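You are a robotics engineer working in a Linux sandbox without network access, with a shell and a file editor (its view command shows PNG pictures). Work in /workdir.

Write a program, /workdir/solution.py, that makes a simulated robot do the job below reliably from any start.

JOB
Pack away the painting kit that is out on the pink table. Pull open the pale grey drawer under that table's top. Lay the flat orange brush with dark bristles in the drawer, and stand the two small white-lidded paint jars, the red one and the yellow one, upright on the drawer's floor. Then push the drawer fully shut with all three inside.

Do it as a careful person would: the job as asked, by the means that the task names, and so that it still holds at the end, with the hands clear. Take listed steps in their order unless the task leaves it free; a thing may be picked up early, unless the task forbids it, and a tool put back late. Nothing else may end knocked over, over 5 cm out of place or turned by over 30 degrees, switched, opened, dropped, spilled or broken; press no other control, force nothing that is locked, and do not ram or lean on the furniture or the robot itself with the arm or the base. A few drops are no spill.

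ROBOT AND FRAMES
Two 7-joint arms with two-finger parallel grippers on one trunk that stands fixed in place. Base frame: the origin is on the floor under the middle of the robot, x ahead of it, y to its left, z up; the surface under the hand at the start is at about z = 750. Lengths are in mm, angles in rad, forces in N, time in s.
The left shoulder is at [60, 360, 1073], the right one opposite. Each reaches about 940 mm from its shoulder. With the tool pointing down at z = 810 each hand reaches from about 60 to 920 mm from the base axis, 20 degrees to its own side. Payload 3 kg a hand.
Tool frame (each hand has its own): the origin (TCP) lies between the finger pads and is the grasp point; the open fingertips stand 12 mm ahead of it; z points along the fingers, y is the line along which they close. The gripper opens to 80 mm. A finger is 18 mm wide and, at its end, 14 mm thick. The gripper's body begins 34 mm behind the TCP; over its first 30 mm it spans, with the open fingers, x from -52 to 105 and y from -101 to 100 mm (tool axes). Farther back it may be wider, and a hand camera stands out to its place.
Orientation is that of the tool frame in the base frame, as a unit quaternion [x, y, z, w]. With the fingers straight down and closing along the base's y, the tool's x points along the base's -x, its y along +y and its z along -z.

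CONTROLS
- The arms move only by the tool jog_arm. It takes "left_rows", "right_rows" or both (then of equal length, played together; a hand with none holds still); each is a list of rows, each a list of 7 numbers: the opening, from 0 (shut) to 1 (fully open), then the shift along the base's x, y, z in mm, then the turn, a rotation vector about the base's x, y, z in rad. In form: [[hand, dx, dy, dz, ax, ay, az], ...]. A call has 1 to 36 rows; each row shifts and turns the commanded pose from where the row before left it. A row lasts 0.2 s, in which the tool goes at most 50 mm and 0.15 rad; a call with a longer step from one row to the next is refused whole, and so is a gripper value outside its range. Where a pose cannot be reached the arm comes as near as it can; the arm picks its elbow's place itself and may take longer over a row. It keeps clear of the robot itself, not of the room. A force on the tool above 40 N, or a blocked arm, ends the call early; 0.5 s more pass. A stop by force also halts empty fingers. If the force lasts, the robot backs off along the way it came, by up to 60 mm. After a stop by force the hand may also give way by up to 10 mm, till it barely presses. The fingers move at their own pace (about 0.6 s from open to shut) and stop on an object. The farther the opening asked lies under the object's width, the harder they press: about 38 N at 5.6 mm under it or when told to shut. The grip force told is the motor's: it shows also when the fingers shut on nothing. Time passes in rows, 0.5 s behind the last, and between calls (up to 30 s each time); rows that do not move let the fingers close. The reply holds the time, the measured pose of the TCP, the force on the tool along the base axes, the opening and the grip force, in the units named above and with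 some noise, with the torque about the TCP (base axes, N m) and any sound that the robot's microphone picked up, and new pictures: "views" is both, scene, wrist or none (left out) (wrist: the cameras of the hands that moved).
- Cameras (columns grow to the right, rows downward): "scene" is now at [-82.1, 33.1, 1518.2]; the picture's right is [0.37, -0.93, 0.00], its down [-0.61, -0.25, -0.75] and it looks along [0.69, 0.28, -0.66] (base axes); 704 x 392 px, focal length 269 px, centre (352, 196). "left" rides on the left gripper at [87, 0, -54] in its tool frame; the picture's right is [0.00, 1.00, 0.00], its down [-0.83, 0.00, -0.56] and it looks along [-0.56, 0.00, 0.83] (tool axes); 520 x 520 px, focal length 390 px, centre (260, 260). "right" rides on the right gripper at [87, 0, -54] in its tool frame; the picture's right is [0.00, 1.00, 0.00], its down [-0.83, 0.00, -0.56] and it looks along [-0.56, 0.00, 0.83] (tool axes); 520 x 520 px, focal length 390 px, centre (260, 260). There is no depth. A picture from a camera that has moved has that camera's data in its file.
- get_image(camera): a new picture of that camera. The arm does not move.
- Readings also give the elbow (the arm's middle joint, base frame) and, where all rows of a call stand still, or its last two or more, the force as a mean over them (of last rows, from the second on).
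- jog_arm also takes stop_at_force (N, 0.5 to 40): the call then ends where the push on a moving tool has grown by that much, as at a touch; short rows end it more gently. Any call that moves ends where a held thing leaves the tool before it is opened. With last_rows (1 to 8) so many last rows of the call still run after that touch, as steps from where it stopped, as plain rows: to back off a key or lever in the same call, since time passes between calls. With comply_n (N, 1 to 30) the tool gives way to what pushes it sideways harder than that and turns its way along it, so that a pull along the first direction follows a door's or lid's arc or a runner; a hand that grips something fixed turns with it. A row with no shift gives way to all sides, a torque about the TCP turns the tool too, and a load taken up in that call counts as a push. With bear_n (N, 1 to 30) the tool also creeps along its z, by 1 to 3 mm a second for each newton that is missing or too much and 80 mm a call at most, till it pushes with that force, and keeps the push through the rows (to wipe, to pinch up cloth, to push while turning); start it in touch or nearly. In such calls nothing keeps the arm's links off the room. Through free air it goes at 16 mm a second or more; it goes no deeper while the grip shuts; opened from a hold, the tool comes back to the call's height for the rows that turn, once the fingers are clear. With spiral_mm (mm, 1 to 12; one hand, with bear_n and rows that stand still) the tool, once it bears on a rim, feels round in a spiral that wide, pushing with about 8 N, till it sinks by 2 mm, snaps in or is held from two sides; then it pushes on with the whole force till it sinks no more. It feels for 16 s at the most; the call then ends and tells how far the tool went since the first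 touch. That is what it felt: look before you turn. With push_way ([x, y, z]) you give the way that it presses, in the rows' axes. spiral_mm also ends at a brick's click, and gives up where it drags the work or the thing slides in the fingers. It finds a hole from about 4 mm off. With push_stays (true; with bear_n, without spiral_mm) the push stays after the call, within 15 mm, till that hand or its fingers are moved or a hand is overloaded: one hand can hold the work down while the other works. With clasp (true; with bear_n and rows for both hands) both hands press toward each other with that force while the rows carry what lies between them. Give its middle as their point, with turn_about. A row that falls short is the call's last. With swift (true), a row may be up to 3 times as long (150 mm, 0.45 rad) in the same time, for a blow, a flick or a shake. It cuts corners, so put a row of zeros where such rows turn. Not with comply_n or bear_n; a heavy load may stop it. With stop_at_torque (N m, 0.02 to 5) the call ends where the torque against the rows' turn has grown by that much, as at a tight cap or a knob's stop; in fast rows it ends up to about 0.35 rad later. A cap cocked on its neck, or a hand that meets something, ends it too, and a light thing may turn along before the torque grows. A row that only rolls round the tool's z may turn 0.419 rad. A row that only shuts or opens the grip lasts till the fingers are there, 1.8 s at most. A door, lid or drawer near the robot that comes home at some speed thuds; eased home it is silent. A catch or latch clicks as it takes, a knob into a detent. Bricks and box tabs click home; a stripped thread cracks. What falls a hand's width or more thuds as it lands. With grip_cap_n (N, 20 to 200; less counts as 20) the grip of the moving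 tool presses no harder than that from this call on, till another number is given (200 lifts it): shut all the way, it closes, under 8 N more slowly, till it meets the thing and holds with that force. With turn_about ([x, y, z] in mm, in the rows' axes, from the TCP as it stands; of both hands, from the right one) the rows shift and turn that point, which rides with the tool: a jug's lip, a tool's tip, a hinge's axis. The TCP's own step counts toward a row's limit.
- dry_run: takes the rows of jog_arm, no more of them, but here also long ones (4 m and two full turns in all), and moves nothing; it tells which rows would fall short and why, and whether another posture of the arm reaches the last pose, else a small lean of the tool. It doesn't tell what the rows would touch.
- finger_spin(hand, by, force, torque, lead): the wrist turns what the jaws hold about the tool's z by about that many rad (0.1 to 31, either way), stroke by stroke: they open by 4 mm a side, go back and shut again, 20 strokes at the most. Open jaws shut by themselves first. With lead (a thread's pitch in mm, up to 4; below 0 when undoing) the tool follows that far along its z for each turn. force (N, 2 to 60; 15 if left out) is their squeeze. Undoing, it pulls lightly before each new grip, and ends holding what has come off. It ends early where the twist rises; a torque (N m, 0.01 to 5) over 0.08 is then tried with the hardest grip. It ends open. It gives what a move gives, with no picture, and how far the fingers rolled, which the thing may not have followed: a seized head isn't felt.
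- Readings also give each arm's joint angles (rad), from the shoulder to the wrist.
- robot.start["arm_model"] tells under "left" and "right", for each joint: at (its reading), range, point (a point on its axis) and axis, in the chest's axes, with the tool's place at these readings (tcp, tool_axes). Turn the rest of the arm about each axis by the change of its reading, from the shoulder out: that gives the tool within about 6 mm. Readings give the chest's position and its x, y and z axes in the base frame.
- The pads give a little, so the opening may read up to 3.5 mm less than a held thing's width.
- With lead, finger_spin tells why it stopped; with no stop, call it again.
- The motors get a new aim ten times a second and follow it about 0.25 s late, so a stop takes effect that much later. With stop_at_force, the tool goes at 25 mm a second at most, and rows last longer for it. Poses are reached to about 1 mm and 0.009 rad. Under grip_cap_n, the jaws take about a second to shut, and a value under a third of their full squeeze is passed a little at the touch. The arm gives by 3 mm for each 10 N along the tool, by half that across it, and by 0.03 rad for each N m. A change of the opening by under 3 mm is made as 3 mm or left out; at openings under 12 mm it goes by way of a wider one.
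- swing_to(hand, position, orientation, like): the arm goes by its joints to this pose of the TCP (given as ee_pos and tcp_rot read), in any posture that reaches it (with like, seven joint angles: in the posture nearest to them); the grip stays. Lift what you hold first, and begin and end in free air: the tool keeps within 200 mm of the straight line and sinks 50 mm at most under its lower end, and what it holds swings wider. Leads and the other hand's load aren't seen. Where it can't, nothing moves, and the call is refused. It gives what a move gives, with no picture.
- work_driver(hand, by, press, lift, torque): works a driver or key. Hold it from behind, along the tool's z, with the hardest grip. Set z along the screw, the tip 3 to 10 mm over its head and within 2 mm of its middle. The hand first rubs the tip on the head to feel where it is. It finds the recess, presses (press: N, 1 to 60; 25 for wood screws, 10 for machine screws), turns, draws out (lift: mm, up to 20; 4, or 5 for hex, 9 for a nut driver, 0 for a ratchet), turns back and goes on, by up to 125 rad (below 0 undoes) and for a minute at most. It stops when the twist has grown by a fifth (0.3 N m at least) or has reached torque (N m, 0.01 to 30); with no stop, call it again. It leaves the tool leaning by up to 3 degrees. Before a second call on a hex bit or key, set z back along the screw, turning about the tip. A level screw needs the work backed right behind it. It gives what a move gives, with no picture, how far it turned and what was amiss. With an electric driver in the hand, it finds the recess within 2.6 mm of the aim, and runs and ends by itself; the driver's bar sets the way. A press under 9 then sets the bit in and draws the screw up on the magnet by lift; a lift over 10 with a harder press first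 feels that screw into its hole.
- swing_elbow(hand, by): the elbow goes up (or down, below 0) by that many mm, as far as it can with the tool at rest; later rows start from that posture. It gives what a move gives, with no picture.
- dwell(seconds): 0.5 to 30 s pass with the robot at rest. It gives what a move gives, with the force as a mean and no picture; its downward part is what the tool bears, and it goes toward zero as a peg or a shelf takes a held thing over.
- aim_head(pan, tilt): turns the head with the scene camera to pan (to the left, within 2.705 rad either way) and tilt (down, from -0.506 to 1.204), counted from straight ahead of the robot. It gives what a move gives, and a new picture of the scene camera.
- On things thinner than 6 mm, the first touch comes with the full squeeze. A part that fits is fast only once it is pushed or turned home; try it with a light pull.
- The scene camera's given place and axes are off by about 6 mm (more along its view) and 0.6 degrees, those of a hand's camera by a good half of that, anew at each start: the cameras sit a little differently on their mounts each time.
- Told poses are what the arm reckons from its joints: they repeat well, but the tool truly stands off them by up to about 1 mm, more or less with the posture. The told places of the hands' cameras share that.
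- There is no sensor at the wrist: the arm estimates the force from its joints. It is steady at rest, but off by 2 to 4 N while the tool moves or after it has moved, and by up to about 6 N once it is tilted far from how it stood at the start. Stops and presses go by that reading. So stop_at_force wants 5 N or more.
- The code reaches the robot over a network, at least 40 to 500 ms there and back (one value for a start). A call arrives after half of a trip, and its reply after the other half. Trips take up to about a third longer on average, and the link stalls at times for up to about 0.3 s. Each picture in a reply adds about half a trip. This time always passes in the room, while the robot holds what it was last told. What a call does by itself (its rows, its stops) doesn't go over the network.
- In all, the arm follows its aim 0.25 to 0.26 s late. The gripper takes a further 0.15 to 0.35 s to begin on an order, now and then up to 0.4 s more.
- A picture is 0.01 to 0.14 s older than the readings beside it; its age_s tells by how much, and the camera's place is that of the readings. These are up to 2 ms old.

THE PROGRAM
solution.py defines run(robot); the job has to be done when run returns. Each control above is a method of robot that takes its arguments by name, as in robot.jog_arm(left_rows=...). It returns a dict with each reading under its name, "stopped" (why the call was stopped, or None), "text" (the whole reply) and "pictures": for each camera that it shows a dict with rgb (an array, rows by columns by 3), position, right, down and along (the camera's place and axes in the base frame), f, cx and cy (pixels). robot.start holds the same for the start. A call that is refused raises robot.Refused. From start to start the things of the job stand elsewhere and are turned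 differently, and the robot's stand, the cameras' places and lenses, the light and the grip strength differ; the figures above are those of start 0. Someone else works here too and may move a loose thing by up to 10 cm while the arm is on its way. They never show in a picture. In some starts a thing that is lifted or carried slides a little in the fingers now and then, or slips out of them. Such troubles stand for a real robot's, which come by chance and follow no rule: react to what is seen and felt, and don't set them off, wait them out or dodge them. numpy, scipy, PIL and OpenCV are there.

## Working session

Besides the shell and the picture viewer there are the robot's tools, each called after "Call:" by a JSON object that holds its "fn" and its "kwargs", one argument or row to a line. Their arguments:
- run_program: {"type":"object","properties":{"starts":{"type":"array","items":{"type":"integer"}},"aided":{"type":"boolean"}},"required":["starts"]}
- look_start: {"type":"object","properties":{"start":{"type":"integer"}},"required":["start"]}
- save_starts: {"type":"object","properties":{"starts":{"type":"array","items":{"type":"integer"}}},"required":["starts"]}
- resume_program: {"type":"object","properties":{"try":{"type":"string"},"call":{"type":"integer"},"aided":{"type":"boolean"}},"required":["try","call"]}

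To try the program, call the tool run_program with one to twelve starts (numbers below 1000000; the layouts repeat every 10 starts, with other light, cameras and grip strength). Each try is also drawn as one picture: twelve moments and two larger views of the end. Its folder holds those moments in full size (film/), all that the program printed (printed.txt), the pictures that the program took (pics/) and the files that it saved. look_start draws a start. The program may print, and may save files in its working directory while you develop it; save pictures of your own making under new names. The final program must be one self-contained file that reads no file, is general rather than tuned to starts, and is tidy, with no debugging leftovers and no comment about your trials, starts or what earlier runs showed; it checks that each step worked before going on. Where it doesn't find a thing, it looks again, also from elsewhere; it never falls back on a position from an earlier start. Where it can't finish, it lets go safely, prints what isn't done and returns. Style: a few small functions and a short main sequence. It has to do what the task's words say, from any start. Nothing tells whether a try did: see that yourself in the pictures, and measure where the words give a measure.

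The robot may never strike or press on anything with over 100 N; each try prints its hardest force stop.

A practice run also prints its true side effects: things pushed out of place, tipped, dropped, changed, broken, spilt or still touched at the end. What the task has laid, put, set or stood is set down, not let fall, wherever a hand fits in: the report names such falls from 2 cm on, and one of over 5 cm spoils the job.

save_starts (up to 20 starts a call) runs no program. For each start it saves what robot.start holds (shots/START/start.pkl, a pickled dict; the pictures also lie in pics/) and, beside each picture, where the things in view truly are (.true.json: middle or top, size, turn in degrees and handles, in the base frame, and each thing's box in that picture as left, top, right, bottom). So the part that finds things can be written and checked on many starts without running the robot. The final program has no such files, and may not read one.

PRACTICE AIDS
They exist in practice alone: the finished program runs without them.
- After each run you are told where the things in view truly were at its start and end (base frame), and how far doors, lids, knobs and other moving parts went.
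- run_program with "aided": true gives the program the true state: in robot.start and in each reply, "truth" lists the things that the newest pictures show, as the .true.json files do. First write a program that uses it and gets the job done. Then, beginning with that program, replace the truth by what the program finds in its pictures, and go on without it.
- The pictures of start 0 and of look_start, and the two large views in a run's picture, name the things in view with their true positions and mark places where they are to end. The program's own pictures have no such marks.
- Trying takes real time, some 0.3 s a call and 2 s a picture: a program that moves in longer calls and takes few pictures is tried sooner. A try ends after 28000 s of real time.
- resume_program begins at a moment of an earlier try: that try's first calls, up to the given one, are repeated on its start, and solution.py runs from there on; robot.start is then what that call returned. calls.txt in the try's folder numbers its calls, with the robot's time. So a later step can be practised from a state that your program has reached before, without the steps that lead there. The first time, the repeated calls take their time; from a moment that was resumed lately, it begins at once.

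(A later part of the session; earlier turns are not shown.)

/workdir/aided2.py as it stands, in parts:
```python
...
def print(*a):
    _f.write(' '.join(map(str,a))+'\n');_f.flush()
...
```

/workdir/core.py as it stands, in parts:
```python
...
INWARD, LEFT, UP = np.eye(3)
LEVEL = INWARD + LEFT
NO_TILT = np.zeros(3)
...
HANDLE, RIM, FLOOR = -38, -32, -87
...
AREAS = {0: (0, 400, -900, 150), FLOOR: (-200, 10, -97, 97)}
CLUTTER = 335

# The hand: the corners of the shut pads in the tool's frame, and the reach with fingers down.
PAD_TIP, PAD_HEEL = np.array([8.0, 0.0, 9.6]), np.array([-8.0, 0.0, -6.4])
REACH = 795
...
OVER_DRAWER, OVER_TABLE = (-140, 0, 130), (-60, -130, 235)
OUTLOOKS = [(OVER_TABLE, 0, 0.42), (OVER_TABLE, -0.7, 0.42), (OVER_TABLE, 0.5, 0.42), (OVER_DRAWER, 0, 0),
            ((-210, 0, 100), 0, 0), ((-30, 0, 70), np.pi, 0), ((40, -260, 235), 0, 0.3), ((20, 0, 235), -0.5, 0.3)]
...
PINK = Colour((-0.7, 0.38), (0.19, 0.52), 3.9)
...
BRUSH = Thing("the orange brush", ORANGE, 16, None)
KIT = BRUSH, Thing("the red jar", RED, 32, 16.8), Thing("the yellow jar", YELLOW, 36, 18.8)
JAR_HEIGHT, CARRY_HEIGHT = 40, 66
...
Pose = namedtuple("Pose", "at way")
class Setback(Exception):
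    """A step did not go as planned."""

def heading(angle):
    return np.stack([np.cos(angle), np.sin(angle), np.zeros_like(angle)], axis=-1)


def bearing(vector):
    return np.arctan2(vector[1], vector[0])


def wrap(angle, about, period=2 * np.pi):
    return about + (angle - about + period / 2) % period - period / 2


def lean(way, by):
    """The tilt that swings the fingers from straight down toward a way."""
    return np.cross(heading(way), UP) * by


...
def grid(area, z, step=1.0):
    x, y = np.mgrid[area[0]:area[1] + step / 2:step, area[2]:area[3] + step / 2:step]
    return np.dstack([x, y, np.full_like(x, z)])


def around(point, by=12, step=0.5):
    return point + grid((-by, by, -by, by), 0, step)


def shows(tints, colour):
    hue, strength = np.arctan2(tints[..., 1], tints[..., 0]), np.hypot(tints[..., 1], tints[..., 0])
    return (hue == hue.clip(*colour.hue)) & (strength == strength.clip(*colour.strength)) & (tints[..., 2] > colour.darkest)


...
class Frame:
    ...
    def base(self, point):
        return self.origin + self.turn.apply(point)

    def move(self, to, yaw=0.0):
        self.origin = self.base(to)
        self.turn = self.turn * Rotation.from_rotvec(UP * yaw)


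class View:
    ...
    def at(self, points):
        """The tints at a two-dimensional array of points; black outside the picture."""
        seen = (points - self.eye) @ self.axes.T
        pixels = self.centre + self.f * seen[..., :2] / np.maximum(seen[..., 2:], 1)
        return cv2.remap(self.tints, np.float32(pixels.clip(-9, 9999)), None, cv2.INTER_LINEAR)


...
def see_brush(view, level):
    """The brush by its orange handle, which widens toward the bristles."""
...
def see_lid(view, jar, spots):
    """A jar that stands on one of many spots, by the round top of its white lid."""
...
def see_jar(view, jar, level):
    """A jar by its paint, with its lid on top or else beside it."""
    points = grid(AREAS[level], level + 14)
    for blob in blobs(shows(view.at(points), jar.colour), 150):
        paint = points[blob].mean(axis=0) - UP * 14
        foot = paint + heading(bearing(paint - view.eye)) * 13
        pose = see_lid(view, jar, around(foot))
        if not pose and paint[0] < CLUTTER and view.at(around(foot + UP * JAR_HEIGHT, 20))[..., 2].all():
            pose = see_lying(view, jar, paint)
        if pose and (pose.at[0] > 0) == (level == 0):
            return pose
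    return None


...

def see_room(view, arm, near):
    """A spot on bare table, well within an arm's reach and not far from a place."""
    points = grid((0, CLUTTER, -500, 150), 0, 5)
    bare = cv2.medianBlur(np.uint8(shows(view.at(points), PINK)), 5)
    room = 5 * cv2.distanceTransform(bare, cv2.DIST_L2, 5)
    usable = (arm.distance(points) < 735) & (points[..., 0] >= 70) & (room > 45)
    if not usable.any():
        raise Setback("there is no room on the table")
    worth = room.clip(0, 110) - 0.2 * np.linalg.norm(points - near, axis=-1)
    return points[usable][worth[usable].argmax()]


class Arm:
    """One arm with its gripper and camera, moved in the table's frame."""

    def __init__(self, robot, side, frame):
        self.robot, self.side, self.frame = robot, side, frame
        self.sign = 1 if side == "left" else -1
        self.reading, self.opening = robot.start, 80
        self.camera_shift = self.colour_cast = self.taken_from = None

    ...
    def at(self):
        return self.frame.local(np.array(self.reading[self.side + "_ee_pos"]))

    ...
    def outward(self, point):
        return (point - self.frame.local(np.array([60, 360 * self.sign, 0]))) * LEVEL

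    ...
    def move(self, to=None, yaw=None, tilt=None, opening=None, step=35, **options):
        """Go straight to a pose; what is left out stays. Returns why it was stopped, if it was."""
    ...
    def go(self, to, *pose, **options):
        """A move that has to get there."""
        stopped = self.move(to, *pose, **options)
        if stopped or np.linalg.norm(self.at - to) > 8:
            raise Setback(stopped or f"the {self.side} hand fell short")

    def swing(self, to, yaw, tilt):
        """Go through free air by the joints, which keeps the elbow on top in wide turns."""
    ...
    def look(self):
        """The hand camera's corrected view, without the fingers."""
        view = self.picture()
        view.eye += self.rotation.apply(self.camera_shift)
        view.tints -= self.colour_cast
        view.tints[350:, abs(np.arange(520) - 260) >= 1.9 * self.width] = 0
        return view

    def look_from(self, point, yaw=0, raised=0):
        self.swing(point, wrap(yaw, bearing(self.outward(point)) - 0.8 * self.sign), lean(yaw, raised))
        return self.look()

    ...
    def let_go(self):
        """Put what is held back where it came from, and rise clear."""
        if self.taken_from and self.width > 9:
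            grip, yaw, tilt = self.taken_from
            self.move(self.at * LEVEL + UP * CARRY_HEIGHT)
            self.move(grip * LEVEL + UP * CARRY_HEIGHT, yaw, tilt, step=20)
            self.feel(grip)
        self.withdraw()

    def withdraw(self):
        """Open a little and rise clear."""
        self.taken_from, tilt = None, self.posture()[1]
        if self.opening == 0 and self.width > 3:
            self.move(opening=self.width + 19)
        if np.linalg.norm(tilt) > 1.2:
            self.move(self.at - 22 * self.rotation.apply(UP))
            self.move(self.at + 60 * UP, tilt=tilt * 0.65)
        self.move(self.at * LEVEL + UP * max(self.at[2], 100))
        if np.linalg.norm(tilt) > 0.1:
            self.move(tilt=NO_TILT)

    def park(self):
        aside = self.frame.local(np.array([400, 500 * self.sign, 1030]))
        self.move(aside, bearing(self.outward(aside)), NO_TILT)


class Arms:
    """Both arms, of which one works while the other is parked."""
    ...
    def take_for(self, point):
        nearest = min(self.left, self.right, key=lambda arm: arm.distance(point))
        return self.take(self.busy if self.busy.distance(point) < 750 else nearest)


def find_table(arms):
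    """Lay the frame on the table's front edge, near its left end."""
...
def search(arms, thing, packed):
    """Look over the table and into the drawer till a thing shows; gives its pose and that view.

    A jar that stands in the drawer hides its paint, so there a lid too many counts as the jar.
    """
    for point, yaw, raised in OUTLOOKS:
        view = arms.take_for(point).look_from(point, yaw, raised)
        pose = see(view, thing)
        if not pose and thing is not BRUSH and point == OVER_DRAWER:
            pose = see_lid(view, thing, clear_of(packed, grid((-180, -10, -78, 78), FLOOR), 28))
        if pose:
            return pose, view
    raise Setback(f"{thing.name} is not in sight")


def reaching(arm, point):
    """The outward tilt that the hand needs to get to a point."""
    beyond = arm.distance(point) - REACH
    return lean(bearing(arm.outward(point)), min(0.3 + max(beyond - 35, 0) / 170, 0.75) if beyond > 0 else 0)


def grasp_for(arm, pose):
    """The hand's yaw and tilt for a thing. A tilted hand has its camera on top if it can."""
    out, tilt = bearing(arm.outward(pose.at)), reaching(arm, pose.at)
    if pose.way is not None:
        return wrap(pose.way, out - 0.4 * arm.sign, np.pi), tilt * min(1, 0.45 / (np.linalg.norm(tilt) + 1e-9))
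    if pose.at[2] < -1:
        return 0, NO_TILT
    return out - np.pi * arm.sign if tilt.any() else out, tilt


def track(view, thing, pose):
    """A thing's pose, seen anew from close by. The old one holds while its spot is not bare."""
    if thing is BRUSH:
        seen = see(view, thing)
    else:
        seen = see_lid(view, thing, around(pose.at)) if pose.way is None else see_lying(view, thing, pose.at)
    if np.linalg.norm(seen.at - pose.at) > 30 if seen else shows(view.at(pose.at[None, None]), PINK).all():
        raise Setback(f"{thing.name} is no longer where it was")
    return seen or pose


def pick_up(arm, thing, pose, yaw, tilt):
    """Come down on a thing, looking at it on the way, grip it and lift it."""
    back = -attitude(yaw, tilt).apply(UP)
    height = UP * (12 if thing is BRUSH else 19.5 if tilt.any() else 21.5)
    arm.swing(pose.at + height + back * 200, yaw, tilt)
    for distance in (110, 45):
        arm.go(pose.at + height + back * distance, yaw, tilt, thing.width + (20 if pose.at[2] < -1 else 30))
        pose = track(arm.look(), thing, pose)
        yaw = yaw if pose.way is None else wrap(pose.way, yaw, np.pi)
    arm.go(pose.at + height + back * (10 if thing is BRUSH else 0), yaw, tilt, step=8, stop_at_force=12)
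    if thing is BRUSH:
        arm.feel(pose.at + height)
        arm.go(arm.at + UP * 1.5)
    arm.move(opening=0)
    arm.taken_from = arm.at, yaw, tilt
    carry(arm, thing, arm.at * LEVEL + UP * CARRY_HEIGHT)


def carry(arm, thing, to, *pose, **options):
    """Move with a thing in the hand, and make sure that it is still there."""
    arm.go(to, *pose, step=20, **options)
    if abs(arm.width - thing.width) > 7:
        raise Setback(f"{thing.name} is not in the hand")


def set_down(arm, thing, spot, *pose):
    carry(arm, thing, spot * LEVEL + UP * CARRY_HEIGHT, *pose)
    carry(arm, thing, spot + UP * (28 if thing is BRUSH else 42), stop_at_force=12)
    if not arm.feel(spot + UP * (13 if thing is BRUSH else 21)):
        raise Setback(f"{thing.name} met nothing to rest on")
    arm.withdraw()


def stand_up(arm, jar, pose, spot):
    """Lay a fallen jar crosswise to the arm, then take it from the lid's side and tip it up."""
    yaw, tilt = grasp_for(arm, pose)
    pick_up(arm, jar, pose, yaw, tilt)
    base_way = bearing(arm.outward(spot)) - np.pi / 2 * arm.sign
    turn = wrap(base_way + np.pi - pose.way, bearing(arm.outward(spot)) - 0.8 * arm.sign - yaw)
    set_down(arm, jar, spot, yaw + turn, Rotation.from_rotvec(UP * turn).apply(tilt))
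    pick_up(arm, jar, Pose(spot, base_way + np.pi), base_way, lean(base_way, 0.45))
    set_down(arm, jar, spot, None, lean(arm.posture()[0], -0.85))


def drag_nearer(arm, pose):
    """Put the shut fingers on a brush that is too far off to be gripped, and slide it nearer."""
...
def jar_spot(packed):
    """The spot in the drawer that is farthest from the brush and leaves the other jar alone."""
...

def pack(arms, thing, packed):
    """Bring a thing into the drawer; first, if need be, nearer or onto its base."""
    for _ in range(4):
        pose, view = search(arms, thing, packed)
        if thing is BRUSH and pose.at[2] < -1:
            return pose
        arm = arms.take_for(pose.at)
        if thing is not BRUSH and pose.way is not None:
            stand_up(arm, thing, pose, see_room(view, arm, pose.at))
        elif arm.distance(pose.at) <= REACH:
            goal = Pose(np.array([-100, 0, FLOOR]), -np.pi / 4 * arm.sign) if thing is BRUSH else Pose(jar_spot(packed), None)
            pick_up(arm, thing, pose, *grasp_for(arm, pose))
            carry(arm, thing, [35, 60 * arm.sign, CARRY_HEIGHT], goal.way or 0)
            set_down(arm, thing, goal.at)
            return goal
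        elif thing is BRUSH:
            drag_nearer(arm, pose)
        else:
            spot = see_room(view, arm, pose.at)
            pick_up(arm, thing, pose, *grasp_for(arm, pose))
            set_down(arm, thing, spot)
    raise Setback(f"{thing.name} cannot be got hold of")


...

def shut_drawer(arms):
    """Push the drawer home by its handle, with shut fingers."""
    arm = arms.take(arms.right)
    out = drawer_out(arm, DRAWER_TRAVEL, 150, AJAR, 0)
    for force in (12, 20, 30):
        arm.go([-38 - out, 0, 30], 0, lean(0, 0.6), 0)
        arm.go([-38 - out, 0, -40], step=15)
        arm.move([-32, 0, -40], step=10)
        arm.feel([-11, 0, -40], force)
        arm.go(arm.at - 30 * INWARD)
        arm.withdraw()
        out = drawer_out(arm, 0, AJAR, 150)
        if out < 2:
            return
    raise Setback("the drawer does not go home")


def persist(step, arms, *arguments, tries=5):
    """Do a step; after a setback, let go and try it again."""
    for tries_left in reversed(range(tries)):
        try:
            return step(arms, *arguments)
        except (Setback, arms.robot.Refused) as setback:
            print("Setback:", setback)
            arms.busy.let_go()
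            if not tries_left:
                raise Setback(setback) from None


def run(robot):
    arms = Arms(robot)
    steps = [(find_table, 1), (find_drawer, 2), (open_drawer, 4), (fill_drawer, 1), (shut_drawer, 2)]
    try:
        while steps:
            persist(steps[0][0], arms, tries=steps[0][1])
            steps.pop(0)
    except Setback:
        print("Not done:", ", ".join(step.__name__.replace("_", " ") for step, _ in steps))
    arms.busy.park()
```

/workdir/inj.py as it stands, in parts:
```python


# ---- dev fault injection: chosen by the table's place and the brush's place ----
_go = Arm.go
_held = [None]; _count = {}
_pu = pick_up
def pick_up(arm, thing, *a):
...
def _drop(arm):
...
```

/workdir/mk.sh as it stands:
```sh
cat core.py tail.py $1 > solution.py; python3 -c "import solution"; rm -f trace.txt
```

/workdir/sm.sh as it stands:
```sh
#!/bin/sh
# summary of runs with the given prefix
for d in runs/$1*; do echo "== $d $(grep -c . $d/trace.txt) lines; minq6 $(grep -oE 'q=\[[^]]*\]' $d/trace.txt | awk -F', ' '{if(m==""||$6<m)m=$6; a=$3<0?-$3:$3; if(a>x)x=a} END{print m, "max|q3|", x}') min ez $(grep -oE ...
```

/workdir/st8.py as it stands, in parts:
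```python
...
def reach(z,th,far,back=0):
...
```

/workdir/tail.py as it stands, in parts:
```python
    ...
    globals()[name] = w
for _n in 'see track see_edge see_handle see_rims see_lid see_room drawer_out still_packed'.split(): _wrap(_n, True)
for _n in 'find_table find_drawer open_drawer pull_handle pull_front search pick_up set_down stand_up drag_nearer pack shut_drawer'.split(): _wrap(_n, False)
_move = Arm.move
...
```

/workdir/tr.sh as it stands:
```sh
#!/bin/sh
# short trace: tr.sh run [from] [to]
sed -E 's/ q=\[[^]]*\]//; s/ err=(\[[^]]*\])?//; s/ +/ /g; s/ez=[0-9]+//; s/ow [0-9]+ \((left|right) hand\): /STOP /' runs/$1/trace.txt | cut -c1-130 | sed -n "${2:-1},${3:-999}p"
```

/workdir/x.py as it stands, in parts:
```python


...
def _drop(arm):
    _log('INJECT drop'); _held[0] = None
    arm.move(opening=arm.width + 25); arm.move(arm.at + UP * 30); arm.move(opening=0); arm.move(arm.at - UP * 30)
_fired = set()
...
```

```bash
cd /workdir && cp core.py core_v016.py && python3 - <<'EOF'
s = open('core.py').read()
def rep(a, b, n=1):
    global s
    assert s.count(a) == n, (a, s.count(a))
    s = s.replace(a, b)

# room search with its own look
i = s.index('def see_room('); j = s.index('class Arm:')
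s = s[:i] + s[j:]
rep('''def reaching(arm, point):''', '''def find_room(arm, near):
    """A spot on bare table, well within an arm's reach and not far from a place."""
    points = grid((0, CLUTTER, -500, 150), 0, 5)
    bare = cv2.medianBlur(np.uint8(shows(arm.look_from(*OUTLOOKS[0]).at(points), PINK)), 5)
    room = 5 * cv2.distanceTransform(bare, cv2.DIST_L2, 5)
    usable = (arm.distance(points) < 735) & (points[..., 0] >= 70) & (room > 45)
    if not usable.any():
        raise Setback("there is no room on the table")
    worth = room.clip(0, 110) - 0.2 * np.linalg.norm(points - near, axis=-1)
    return points[usable][worth[usable].argmax()]


def reaching(arm, point):''')
rep('''till a thing shows; gives its pose and that view.''', '''till a thing shows.''')
rep('''            return pose, view
''', '''            return pose
''')
rep('''def heading(angle):''', '''def in_drawer(pose):
    return pose.at[2] < RIM


def heading(angle):''')
rep('''        if self.taken_from and self.width > 9:
            grip, yaw, tilt = self.taken_from''', '''        self.move()
        if self.taken_from and self.width > 9:
            grip, yaw, tilt = self.taken_from''')
rep('''self.move(opening=self.width + 19)''', '''self.move(opening=min(self.width + 19, 80))''')

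i = s.index('def grasp_for('); j = s.index('def track(')
s = s[:i] + '''def grasp_for(arm, thing, pose):
    """The hand's yaw and tilt for a thing. A tilted hand has its camera on top if it can.

    Near the table's edge the hand fits into the drawer only crosswise, so it may take a jar by its ends.
    """
    out, tilt = bearing(arm.outward(pose.at)), reaching(arm, pose.at)
    if in_drawer(pose):
        return wrap(pose.way or 0, 0, np.pi if thing is BRUSH or pose.at[0] < -110 else np.pi / 2), NO_TILT
    if pose.way is not None:
        return wrap(pose.way, out - 0.4 * arm.sign, np.pi), tilt * min(1, 0.45 / (np.linalg.norm(tilt) + 1e-9))
    return out - np.pi * arm.sign if tilt.any() else out, tilt


def hand_fits(thing, pose):
    """Whether the hand can get down to a brush or a standing jar in the drawer."""
    if thing is BRUSH:
        return np.linalg.norm(pose.at - BRUSH_SPOT) < 12 and abs(wrap(pose.way, np.pi / 4, np.pi / 2) - np.pi / 4) < 0.2
    return -175 < pose.at[0] < -58 and abs(pose.at[1]) < 57


''' + s[j:]
rep('''CLUTTER = 335
''', '''CLUTTER = 335
BRUSH_SPOT = np.array([-100, 0, FLOOR])
''')
rep('''    arm.swing(pose.at + height + back * 200, yaw, tilt)
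    for distance in (110, 45):
        arm.go(pose.at + height + back * distance, yaw, tilt, thing.width + (20 if pose.at[2] < -1 else 30))
        pose = track(arm.look(), thing, pose)
        yaw = yaw if pose.way is None else wrap(pose.way, yaw, np.pi)
''', '''    opening, nearest = (thing.width + (8 if pose.way is None else 20), 65) if in_drawer(pose) else (thing.width + 30, 45)
    arm.swing(pose.at + height + back * 200, yaw, tilt)
    for distance in (110, nearest):
        arm.go(pose.at + height + back * distance, yaw, tilt, opening)
        before, pose = pose, track(arm.look(), thing, pose)
        yaw += 0 if pose.way is None else wrap(pose.way - before.way, 0, np.pi)
''')
rep('''abs(arm.width - thing.width) > 7''', '''abs(arm.width - thing.width) > 8''')
rep('''def stand_up(arm, jar, pose, spot):
    """Lay a fallen jar crosswise to the arm, then take it from the lid's side and tip it up."""
    yaw, tilt = grasp_for(arm, pose)
''', '''def stand_up(arm, jar, pose):
    """Lay a fallen jar crosswise to the arm, then take it from the lid's side and tip it up."""
    spot, (yaw, tilt) = find_room(arm, pose.at), grasp_for(arm, jar, pose)
''')
i = s.index('def pack('); j = s.index('def shut_drawer(')
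s = s[:i] + '''def shift(arm, jar, pose):
    """Stand a jar where there is room, within easy reach."""
    spot = find_room(arm, pose.at)
    pick_up(arm, jar, pose, *grasp_for(arm, jar, pose))
    set_down(arm, jar, spot)


def pack(arms, thing, packed):
    """Bring a thing into the drawer; first, if need be, nearer or onto its base."""
    for _ in range(4):
        pose = search(arms, thing, packed)
        arm = arms.take_for(pose.at)
        if thing is not BRUSH and pose.way is not None:
            stand_up(arm, thing, pose)
        elif in_drawer(pose) and not hand_fits(thing, pose):
            return pose
        elif arm.distance(pose.at) <= REACH:
            goal = Pose(BRUSH_SPOT, -np.pi / 4 * arm.sign) if thing is BRUSH else Pose(jar_spot(packed), None)
            pick_up(arm, thing, pose, *grasp_for(arm, thing, pose))
            carry(arm, thing, [35, 60 * arm.sign, CARRY_HEIGHT], goal.way or 0)
            set_down(arm, thing, goal.at)
            return goal
        elif thing is BRUSH:
            drag_nearer(arm, pose)
        else:
            shift(arm, thing, pose)
    raise Setback(f"{thing.name} cannot be got hold of")


def take_stock(arms, packed):
    """Look into the drawer, and strike from the packed things what does not show there."""
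    view = arms.busy.look_from(OVER_DRAWER)
    for thing, pose in list(packed.items()):
        packed[thing] = see_brush(view, FLOOR) if thing is BRUSH else see_lid(view, thing, around(pose.at))
        if not packed[thing]:
            del packed[thing]


def fill_drawer(arms, packed):
    for _ in range(2 * len(KIT)):
        thing = next(thing for thing in KIT if thing not in packed)
        packed[thing] = persist(pack, arms, thing, packed)
        take_stock(arms, packed)
        if len(packed) == len(KIT):
            return
    raise Setback(f"{thing.name} does not stay in its place")


''' + s[j:]
i = s.index('def persist(')
s = s[:i] + '''def persist(step, arms, *arguments, tries=5):
    """Do a step; after a setback, let go and try it again."""
    for _ in range(tries):
        try:
            return step(arms, *arguments)
        except (Setback, arms.robot.Refused) as setback:
            print("Setback:", setback)
            arms.busy.let_go()
    raise Setback(f"{tries} attempts to {step.__name__.replace('_', ' ')} failed")


def run(robot):
    arms, packed = Arms(robot), {}
    try:
        find_table(arms)
        persist(find_drawer, arms, tries=2)
        persist(open_drawer, arms, tries=4)
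        fill_drawer(arms, packed)
        persist(shut_drawer, arms, tries=2)
    except (Setback, robot.Refused) as setback:
        left_out = [thing.name for thing in KIT if thing not in packed]
        print("Not done:", *(f"packing {name}," for name in left_out), "shutting the drawer. Reason:", setback)
    arms.busy.park()
'''
open('core.py', 'w').write(s)
t = open('tail.py').read()
t = t.replace("see_lid see_room drawer_out still_packed'", "see_lid find_room drawer_out take_stock'").replace("stand_up drag_nearer", "stand_up shift drag_nearer")
open('tail.py', 'w').write(t)
t = open('sm.sh').read()
t = t.replace("grep '=still_packed' $d/trace.txt | tail -1 | sed -E 's/.*\\}\\) //; s/ +/ /g'", "grep '=take_stock' $d/trace.txt | tail -1 | sed -E 's/ +/ /g; s/=take_stock .. //'")
open('sm.sh', 'w').write(t)
EOF
cat sm.sh | grep -c take_stock; cat > f2.py <<'EOF'
FAULTS = [('brush', lambda s, to: to[2] < -30, lambda s: s.move(s.at * LEVEL + UP * -10)),
          ('yellow', lambda s, to: to[2] < -30, lambda s: s.move(s.at * LEVEL + UP * -5))]
EOF
sed -i 's/    arm.move(opening=arm.width + 25); arm.move(arm.at + UP \* 30); arm.move(opening=0); arm.move(arm.at - UP \* 30)/    arm.move(opening=arm.width + 25); arm.move(arm.at + UP * 30); arm.move(opening=0); raise Setback("injected drop")/' inj.py; cat inj.py f2.py > x.py; sh mk.sh x.py
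```

```text
1
```

Call:
{"fn": "run_program", "kwargs": {
  "starts": [32,37]
}}

```text
start 32: the program ran to its end; ended at 309 s after 190 calls; force stops 1, the hardest at 40 N; side effects: jar i tipped; jar i was dropped, not set down; flat brush was dropped, not set down; orange flat brush was let fall 5 cm into its place; picture: runs/017_start32/film.png
truly, at the start (base frame, mm): pink table drawer middle [682.0, -346.0, 675.0], slid to 0.0 (shut 0.0, open 210.0); orange flat brush middle [439.0, -494.0, 753.0], turned -165.0 degrees; red paint jar middle [573.0, -601.0, 768.0], turned -135.0 degrees; yellow paint jar middle [665.0, -481.0, 768.0], turned -135.0 degrees; red paint jar lid middle [573.0, -601.0, 784.0], turned -135.0 degrees; yellow paint jar lid middle [665.0, -481.0, 784.0], turned -135.0 degrees; boxed eraser middle [460.0, -686.0, 762.0], turned -135.0 degrees; candle tin middle [740.0, -50.0, 763.0], turned -135.0 degrees; steel tweezers middle [750.0, -124.0, 754.0], turned -44.0 degrees; tweezers leaf middle [746.0, -109.0, 755.0], turned to -0.0 degrees (shut 6.0, open 0.0); curled wax shaving middle [768.0, -164.0, 751.0], turned -87.0 degrees; candle tin middle [796.0, -105.0, 763.0], turned -135.0 degrees; curled wax shaving middle [782.0, -176.0, 751.0], turned -47.0 degrees; candle tin middle [793.0, -15.0, 763.0], turned -135.0 degrees
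truly, at the end (base frame, mm): pink table drawer middle [533.0, -198.0, 675.0], slid to 209.9 (shut 0.0, open 210.0); orange flat brush middle [489.0, -168.0, 667.0], turned 180.0 degrees; floor of the pink table drawer top [514.0, -179.0, 663.0], turned -135.0 degrees; yellow paint jar middle [454.0, -203.0, 683.0], turned -54.0 degrees; boxed eraser middle [460.0, -686.0, 762.0], turned -135.0 degrees; toy frog middle [640.0, -777.0, 814.0], turned -149.0 degrees; toy mouse middle [680.0, -745.0, 803.0], turned -149.0 degrees; toy crab middle [724.0, -687.0, 797.0], turned -143.0 degrees; toy duck middle [706.0, -723.0, 792.0], turned -143.0 degrees; pink bauble middle [767.0, -583.0, 785.0], turned -135.0 degrees
truly, parts that move: pink table drawer slides from 0 (shut) to 210 (open) mm: 0 at the start, 0 to 210 on the way, 209.9 at the end; tweezers leaf turns from 6 (shut) to 0 (open) degrees: -0 at the start, -0 to -0 on the way, -0 at the end; bright pink case lid turns from 0 (shut) to 170 (open) degrees: 0 at the start, 0 to 0 on the way, 0 at the end; clear craft case lid turns from 0 (shut) to 170 (open) degrees: -0 at the start, -0 to -0 on the way, -0 at the end; pale pink case lid turns from 0 (shut) to 170 (open) degrees: 0 at the start, 0 to 0 on the way, 0 at the end; upper organiser drawer slides from 0 (shut) to 62 (open) mm: 0 at the start, 0 to 0 on the way, 0 at the end; lower organiser drawer slides from 0 (shut) to 62 (open) mm: 0 at the start, 0 to 0 on the way, 0 at the end
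Setback: injected drop
Setback: injected drop
Setback: stopped in row 4 (right hand): the force on the tool changed by as much as was asked; the commanded pose now lies on the row's line, as far along as the tool got
Setback: stopped in row 5 (right hand): the force on the tool changed by as much as was asked; the commanded pose now lies on the row's line, as far along as the tool got
Setback: stopped in row 4 (right hand): the force on the tool changed by as much as was asked; the commanded pose now lies on the row's line, as far along as the tool got
Setback: stopped in row 4 (right hand): the force on the tool passed its limit at 40 N (the readings are from after the stop); the commanded pose is now the measured one
Not done: packing the yellow jar, shutting the drawer. Reason: 5 attempts to pack failed

start 37: the program ran to its end; ended at 283 s after 180 calls; force stops 0; side effects: jar i was dropped, not set down; picture: runs/017_start37/film.png
truly, at the start (base frame, mm): pink table drawer middle [727.0, 137.0, 675.0], slid to 0.0 (shut 0.0, open 210.0); orange flat brush middle [698.0, -50.0, 753.0], turned -27.0 degrees; red paint jar middle [830.0, -120.0, 768.0], turned -90.0 degrees; yellow paint jar middle [810.0, 30.0, 768.0], turned -90.0 degrees; candle tin middle [559.0, 388.0, 763.0], turned -90.0 degrees; steel tweezers middle [618.0, 342.0, 754.0], turned 1.0 degrees; tweezers leaf middle [605.0, 350.0, 755.0], turned to -0.0 degrees (shut 6.0, open 0.0); candle tin middle [572.0, 450.0, 763.0], turned -90.0 degrees; candle tin middle [637.0, 389.0, 763.0], turned -90.0 degrees; curled wax shaving middle [653.0, 317.0, 751.0], turned -67.0 degrees; curled wax shaving middle [659.0, 326.0, 751.0], turned -42.0 degrees; candle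 tin middle [639.0, 450.0, 763.0], turned -90.0 degrees; curled wax shaving middle [666.0, 317.0, 751.0], turned 55.0 degrees; candle tin middle [555.0, 511.0, 763.0], turned -90.0 degrees; curled wax shaving middle [677.0, 329.0, 751.0], turned -2.0 degrees; curled wax shaving middle [678.0, 365.0, 751.0], turned 53.0 degrees
truly, at the end (base frame, mm): pink table drawer middle [727.0, 137.0, 675.0], slid to -0.0 (shut 0.0, open 210.0); orange flat brush middle [689.0, 142.0, 667.0], turned 45.0 degrees; red paint jar middle [633.0, 171.0, 682.0], turned -109.0 degrees; yellow paint jar middle [728.0, 88.0, 682.0], turned -108.0 degrees; candle tin middle [555.0, 511.0, 763.0], turned -90.0 degrees; candle tin middle [559.0, 572.0, 763.0], turned -90.0 degrees; candle tin middle [572.0, 450.0, 763.0], turned -90.0 degrees; candle tin middle [559.0, 388.0, 763.0], turned -90.0 degrees; candle tin middle [575.0, 638.0, 763.0], turned -90.0 degrees; candle tin middle [643.0, 511.0, 763.0], turned -90.0 degrees; candle tin middle [639.0, 450.0, 763.0], turned -90.0 degrees; candle tin middle [640.0, 572.0, 763.0], turned -90.0 degrees; tweezers leaf middle [605.0, 350.0, 755.0], turned to -0.0 degrees (shut 6.0, open 0.0); candle tin middle [637.0, 389.0, 763.0], turned -90.0 degrees; steel tweezers middle [618.0, 342.0, 754.0], turned 1.0 degrees; candle tin middle [637.0, 633.0, 763.0], turned -90.0 degrees
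truly, parts that move: pink table drawer slides from 0 (shut) to 210 (open) mm: 0 at the start, 0 to 210 on the way, -0 at the end; tweezers leaf turns from 6 (shut) to 0 (open) degrees: -0 at the start, -0 to -0 on the way, -0 at the end; hot plate dial turns from 0 (shut) to 243 (open) degrees: 0 at the start, 0 to 0 on the way, 0 at the end; clear craft case lid turns from 0 (shut) to 170 (open) degrees: -0 at the start, -0 to -0 on the way, -0 at the end; bright pink case lid turns from 0 (shut) to 170 (open) degrees: 0 at the start, 0 to 0 on the way, 0 at the end; pale pink case lid turns from 0 (shut) to 170 (open) degrees: 0 at the start, 0 to 0 on the way, 0 at the end; upper organiser drawer slides from 0 (shut) to 62 (open) mm: 0 at the start, 0 to 0 on the way, 0 at the end
Setback: injected drop
Setback: injected drop
```

```bash
cd /workdir && for r in 017_start32 017_start37; do echo == $r; for n in $(grep -n INJECT runs/$r/trace.txt | cut -d: -f1); do ./tr.sh $r $n $((n+62)) | grep -v '=see_lid\|SWING\|>search\|>pack' | cut -c1-110 | head -42; echo; done; done
```

```text
== 017_start32
 INJECT drop
 t=91.4 r at=[-99.5 -0.5 -9.9] F=[0.7, -0.8, 2.7] w=43.6  
 t=92.4 r at=[-99.2 -0.6 19.8] F=[-0.7, 0.2, 0.1] w=43.6  
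 t=94.3 r at=[-99.2 -0.4 19.9] F=[-0.9, 0.3, 0.4] w=0.0  
 !set_down injected drop
!pack injected drop
t=95.3 r at=[-99.2 -0.4 19.9] F=[-0.9, 0.3, 0.4] w=0.0  
t=96.7 r at=[-99.7 -1. 99.9] F=[0.2, -0.8, 0.3] w=0.0  
 pic 10
 =see (. ora) None
 pic 11
 =see (. ora) None
 pic 12
 =see (. ora) None
 pic 13
 =see (. ora) P([-100.4 -0.6 -87. ] -2.37)
 =search P([-100.4 -0.6 -87. ] -2.37)
 >pick_up (R ora P([-100.4 -0.6 -87. ] -2.37) 0.77 [0. 0. 0.])
 t=112.5 r at=[-100.8 -0.4 34.8] F=[1.3, 0.3, 2.1] w=36.1  
 pic 14
 =see (. ora) P([-100.7 -0.2 -87. ] -2.37)
 =track (. ora P([-100.4 -0.6 -87. ] -2.37)) P([-100.7 -0.2 -87. ] -2.37)
 t=114.3 r at=[-100.2 -0.3 -9.2] F=[-0.2, -0.8, 2.6] w=36.1  
 pic 15
 =see (. ora) P([-99.9 -0.1 -87. ] -2.37)
 =track (. ora P([-100.7 -0.2 -87. ] -2.37)) P([-99.9 -0.1 -87. ] -2.37)
 t=117.8 r at=[-99.2 0. -65.8] F=[1.4, 0.4, 1.8] w=36.1  
 t=120.0 r at=[-100.8 0. -73.7] F=[0.9, -1.2, 2.9] w=36.1  STOP the force on the tool changed by as much as 
 t=121.0 r at=[-100.3 0.7 -72.1] F=[1.2, -1.0, 2.2] w=36.1  
 t=122.4 r at=[-100.4 0.6 -72.2] F=[1.2, -1.0, 2.2] w=18.7  
 t=124.6 r at=[-100.1 -0. 65.1] F=[-0.9, -1.1, 2.8] w=18.7  
 t=127.0 r at=[ 35.8 -59.7 66.5] F=[0.3, -0.9, 1.3] w=18.7  
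 >set_down (R ora [-100 0 -87])
 t=129.4 r at=[-100. 0.5 65.5] F=[0.4, -2.7, 1.1] w=18.5  
 t=135.2 r at=[-100.4 -0.8 -58.8] F=[-0.8, 0.1, 1.0] w=18.5  
 t=138.0 r at=[-99.9 0.4 -71.8] F=[-0.6, -1.0, 0.9] w=18.5  STOP the force on the tool changed by as much as 
 t=139.4 r at=[-99.9 0.2 -71.8] F=[-0.6, -1.0, 1.0] w=37.4  
 t=141.2 r at=[-99.6 -0.8 99.9] F=[0.2, -1.3, 0.8] w=37.4  
=pack P([-100 0 -87] 0.79)
 pic 16
=take_stock (. {ora:P([-101.5 -1.5 -87. ] -2.36)}) None
 pic 17

 INJECT drop
 t=202.1 r at=[-73.7 -36. -4.9] F=[-0.6, -2.7, 1.4] w=59.0  
 t=203.1 r at=[-74. -36.1 25. ] F=[0.7, -1.9, 0.5] w=59.0  
 t=204.7 r at=[-73.9 -35.8 25.1] F=[0.7, -1.7, 0.8] w=0.0  
 !set_down injected drop
!pack injected drop
t=205.7 r at=[-73.9 -35.8 25.1] F=[0.7, -1.7, 0.8] w=0.0  
t=207.3 r at=[-73.9 -35.9 100.4] F=[0.8, -1.9, -0.4] w=0.0  
 pic 24
 =see (. yel) None
 pic 25
 =see (. yel) None
 pic 26
 =see (. yel) None
 pic 27
 =see (. yel) P([-106.4 -58.3 -87. ] -1.61)
 =search P([-106.4 -58.3 -87. ] -1.61)
 >stand_up (R yel P([-106.4 -58.3 -87. ] -1.61))
 pic 28
 =find_room (R [-106.4 -58.3 -87. ]) [ 70. -60. 0.]
 >pick_up (R yel P([-106.4 -58.3 -87. ] -1.61) -0.04 [0. 0. 0.])
 t=225.0 r at=[-106.5 -59.1 44.6] F=[-0.2, -0.7, 0.9] w=56.1  
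 pic 29
 =track (. yel P([-106.4 -58.3 -87. ] -1.61)) P([-106.4 -57.4 -87. ] -1.7)
 t=226.8 r at=[-106.2 -57.1 -0.6] F=[-1.3, -0.3, 1.9] w=56.1  
 pic 30
 =track (. yel P([-106.4 -57.4 -87. ] -1.7)) P([-104.7 -58.3 -87. ] -1.57)
 t=229.3 r at=[-106.2 -57.5 -19.8] F=[0.0, -0.5, 1.9] w=56.1  STOP the force on the tool changed by as much as
 !pick_up stopped in rSTOP the force on the tool changed by as much as was asked; the commanded pose now lies 
 !stand_up stopped in rSTOP the force on the tool changed by as much as was asked; the commanded pose now lies
!pack stopped in rSTOP the force on the tool changed by as much as was asked; the commanded pose now lies on t
t=230.3 r at=[-106.2 -57.6 -19.7] F=[0.0, -0.3, 1.8] w=56.1  
t=231.9 r at=[-105.7 -58.2 99.9] F=[-0.1, -0.4, 2.0] w=56.1  
 pic 31
 =see (. yel) None
 pic 32
 =see (. yel) None
 pic 33
 =see (. yel) None
 pic 34
 =see (. yel) P([-106.3 -58.4 -87. ] -1.57)
 =search P([-106.3 -58.4 -87. ] -1.57)

== 017_start37
 INJECT drop
 t=76.7 r at=[-99.4 0.4 -10.6] F=[1.5, 1.4, 0.3] w=43.7  
 t=77.6 r at=[-99.3 0.4 19.7] F=[0.6, 0.7, 0.0] w=43.7  
 t=79.2 r at=[-99.2 0.5 19.7] F=[0.6, 0.7, -0.1] w=0.0  
 !set_down injected drop
!pack injected drop
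t=80.0 r at=[-99.2 0.5 19.7] F=[0.7, 0.7, -0.1] w=0.0  
t=81.3 r at=[-99.9 0.9 99.8] F=[1.0, 0.2, 0.3] w=0.0  
 pic 10
 =see (. ora) None
 pic 11
 =see (. ora) None
 pic 12
 =see (. ora) None
 pic 13
 =see (. ora) P([-99.6 3.5 -87. ] 0.77)
 =search P([-99.6 3.5 -87. ] 0.77)
 >pick_up (R ora P([-99.6 3.5 -87. ] 0.77) 0.77 [0. 0. 0.])
 t=92.2 r at=[-99.2 2.8 34.5] F=[0.9, 1.8, 0.2] w=36.1  
 pic 14
 =see (. ora) P([-98.9 2.9 -87. ] 0.78)
 =track (. ora P([-99.6 3.5 -87. ] 0.77)) P([-98.9 2.9 -87. ] 0.78)
 t=93.3 r at=[-98.7 3.2 -9.6] F=[-1.1, 1.2, 1.0] w=36.1  
 pic 15
 =see (. ora) P([-98.8 2.7 -87. ] 0.78)
 =track (. ora P([-98.9 2.9 -87. ] 0.78)) P([-98.8 2.7 -87. ] 0.78)
 t=96.2 r at=[-98.8 2.2 -65.4] F=[1.2, 0.3, 1.1] w=36.1  
 t=98.2 r at=[-99.1 2.4 -73.6] F=[0.7, 0.7, 0.4] w=36.1  STOP the force on the tool changed by as much as 
 t=98.9 r at=[-99.3 2.3 -72.5] F=[0.8, 1.1, 0.0] w=36.1  
 t=100.0 r at=[-99.3 2.4 -72.5] F=[0.9, 1.2, 0.0] w=18.9  
 t=102.0 r at=[-98.6 2.3 66. ] F=[0.5, 0.9, -0.3] w=18.9  
 t=104.1 r at=[ 34.3 -59.8 66.5] F=[1.0, 1.3, 1.1] w=18.9  
 >set_down (R ora [-100 0 -87])
 t=106.3 r at=[-99.2 -0.6 65.7] F=[0.8, 0.2, 0.2] w=18.9  
 t=111.8 r at=[-100.2 0.2 -59.3] F=[0.4, 0.7, 0.3] w=18.9  
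 t=114.5 r at=[-100.4 0.3 -72.5] F=[1.0, 1.0, -0.3] w=18.9  STOP the force on the tool changed by as much as 
 t=115.7 r at=[-100.4 0.3 -72.5] F=[0.9, 1.0, -0.1] w=37.7  
 t=117.2 r at=[-100.6 -0.2 99.9] F=[0.3, 0.7, -1.3] w=37.7  
=pack P([-100 0 -87] 0.79)
 pic 16
=take_stock (. {ora:P([-99.9 1.9 -87. ] 0.78)}) None
 pic 17

 INJECT drop
 t=237.8 l at=[-74.4 -36.1 -4.9] F=[0.3, -0.1, 2.5] w=58.4  
 t=238.5 l at=[-74. -35.2 24. ] F=[1.6, 0.0, 2.3] w=58.4  
 t=239.8 l at=[-73.9 -36.3 25. ] F=[2.4, 0.6, 1.9] w=0.0  
 !set_down injected drop
!pack injected drop
t=240.6 l at=[-73.9 -36.3 25. ] F=[2.3, 0.6, 1.8] w=0.0  
t=241.7 l at=[-74.1 -36.2 99.6] F=[1.9, -0.9, -0.5] w=0.0  
 pic 33
 =see (. yel) None
 pic 34
 =see (. yel) None
 pic 35
 =see (. yel) None
 pic 36
 =see (. yel) None
 =search P([-54. -46. -87.] None)
=pack P([-54. -46. -87.] None)
 pic 37
=take_stock (. {ora:P([-99.3 1.3 -87. ] 0.78) red:P([-149.5 37. -87. ] None) yel:P([-54. -45.5 -87. ] None)}) 
>shut_drawer (.)
 t=256.2 l at=[-173. 363.8 280.3] F=[0.9, -0.6, -0.3] w=0.0  
 frame [572.8 134.7 750. ] -0.23 cam [ 1.6 0.3 -2.8] [-1. -2.8 0. ]
 pic 38
 =see_handle (. -210 0) [-211.8 9.4 -35. ]
 =drawer_out (R 210 150 80 0) 209.78
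 t=261.4 r at=[-248.7 0.7 30.3] F=[0.7, 1.5, -1.3] w=0.0  
 t=263.0 r at=[-247. -0.1 -40.3] F=[1.2, 1.1, -1.8] w=0.0  
 t=267.9 r at=[-33. 1. -41.5] F=[-2.9, 2.7, -3.2] w=0.0  
 t=271.6 r at=[-12. 0. -41.4] F=[-0.1, 1.0, -3.7] w=0.0  STOP the force on the tool changed by as much as 
 t=273.1 r at=[-42.7 0.2 -40.2] F=[0.0, 0.5, -2.1] w=0.0  
 t=274.6 r at=[-42.6 0.2 100.4] F=[2.9, 1.5, -2.4] w=0.0  
 t=276.2 r at=[-42.6 0.2 100.4] F=[-0.2, 0.8, -0.5] w=0.0  
 pic 39
 =see_handle (. 0 0) [ -3.4 6.1 -35. ]
 =drawer_out (R 0 80 150) 1.36
t=282.6 r at=[-168.7 -634.2 279.9] F=[0.6, 0.6, -1.0] w=0.0  
frame [572.8 134.7 750. ] -0.23 cam [ 5.7 -2.4 -4.1] [-1.4 -2.7 0. ]
```

```bash
cd /workdir && python3 - <<'EOF'
s = open('core.py').read()
def rep(a, b, n=1):
    global s
    assert s.count(a) == n, (a, s.count(a))
    s = s.replace(a, b)
i = s.index('def grasp_for('); j = s.index('def track(')
s = s[:i] + '''def opening_for(thing, pose):
    return thing.width + (30 if not in_drawer(pose) else 8 if pose.way is None else 18)


def leeway(thing, pose, yaw):
    """The room between the hand and the furniture, as it reaches for a thing in the drawer."""
    if thing is BRUSH:
        return 12 - np.linalg.norm(pose.at - BRUSH_SPOT) - 40 * abs(abs(yaw) - np.pi / 4)
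    (x, y, _), (c, s), finger = pose.at, abs(heading(yaw)[:2]), opening_for(thing, pose) / 2 + 14
    return min(95 - abs(y) - finger * c - 9 * s, 190 + x - finger * s - 9 * c, -x - np.hypot(56 * c, 103 * s))


def grasp_for(arm, thing, pose):
    """The hand's yaw and tilt for a thing. A tilted hand has its camera on top if it can."""
    out, tilt = bearing(arm.outward(pose.at)), reaching(arm, pose.at)
    if in_drawer(pose):
        yaws = wrap((pose.way or 0) + np.array([0] if thing is BRUSH else [0, np.pi / 2]), 0, np.pi)
        return max(yaws, key=lambda yaw: leeway(thing, pose, yaw)), NO_TILT
    if pose.way is not None:
        return wrap(pose.way, out - 0.4 * arm.sign, np.pi), tilt * min(1, 0.45 / (np.linalg.norm(tilt) + 1e-9))
    return out - np.pi * arm.sign if tilt.any() else out, tilt


''' + s[j:]
rep('''    opening, nearest = (thing.width + (8 if pose.way is None else 20), 65) if in_drawer(pose) else (thing.width + 30, 45)
''', '')
rep('''    for distance in (110, nearest):
        arm.go(pose.at + height + back * distance, yaw, tilt, opening)
''', '''    for distance in (110, 65 if in_drawer(pose) else 45):
        arm.go(pose.at + height + back * distance, yaw, tilt, opening_for(thing, pose))
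''')
rep('''def stand_up(arm, jar, pose):
    """Lay a fallen jar crosswise to the arm, then take it from the lid's side and tip it up."""
    spot, (yaw, tilt) = find_room(arm, pose.at), grasp_for(arm, jar, pose)
''', '''def stand_up(arm, jar, pose, yaw, tilt):
    """Lay a fallen jar crosswise to the arm, then take it from the lid's side and tip it up."""
    spot = find_room(arm, pose.at)
''')
i = s.index('def shift('); j = s.index('def take_stock(')
s = s[:i] + '''def stow(arm, thing, pose, grasp, packed):
    goal = Pose(BRUSH_SPOT, -np.pi / 4 * arm.sign) if thing is BRUSH else Pose(jar_spot(packed), None)
    pick_up(arm, thing, pose, *grasp)
    carry(arm, thing, [35, 60 * arm.sign, CARRY_HEIGHT], goal.way or 0)
    set_down(arm, thing, goal.at)
    return goal


def pack(arms, thing, packed):
    """Bring a thing into the drawer; first, if need be, nearer or onto its base."""
    for _ in range(4):
        pose = search(arms, thing, packed)
        arm = arms.take_for(pose.at)
        grasp, fallen = grasp_for(arm, thing, pose), thing is not BRUSH and pose.way is not None
        if in_drawer(pose) and leeway(thing, pose, grasp[0]) < 0:
            if fallen:
                break
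            return pose
        if fallen:
            stand_up(arm, thing, pose, *grasp)
        elif arm.distance(pose.at) <= REACH:
            return stow(arm, thing, pose, grasp, packed)
        elif thing is BRUSH:
            drag_nearer(arm, pose)
        else:
            spot = find_room(arm, pose.at)
            pick_up(arm, thing, pose, *grasp)
            set_down(arm, thing, spot)
    raise Setback(f"{thing.name} cannot be got hold of")


''' + s[j:]
open('core.py', 'w').write(s)
t = open('tail.py').read()
t = t.replace("stand_up shift drag_nearer", "stand_up stow drag_nearer")
open('tail.py', 'w').write(t)
EOF
cat > f3.py <<'EOF'
FAULTS = [('red', lambda s, to: to[2] < -30, lambda s: s.move(s.at * LEVEL + UP * -20 + INWARD * 30, tilt=lean(np.pi, 0.6))),
          ('yellow', lambda s, to: to[2] < -30, lambda s: s.move(s.at * LEVEL + UP * -5))]
EOF
cat inj.py f3.py > x.py; sh mk.sh x.py
```

```text
(no output)
```

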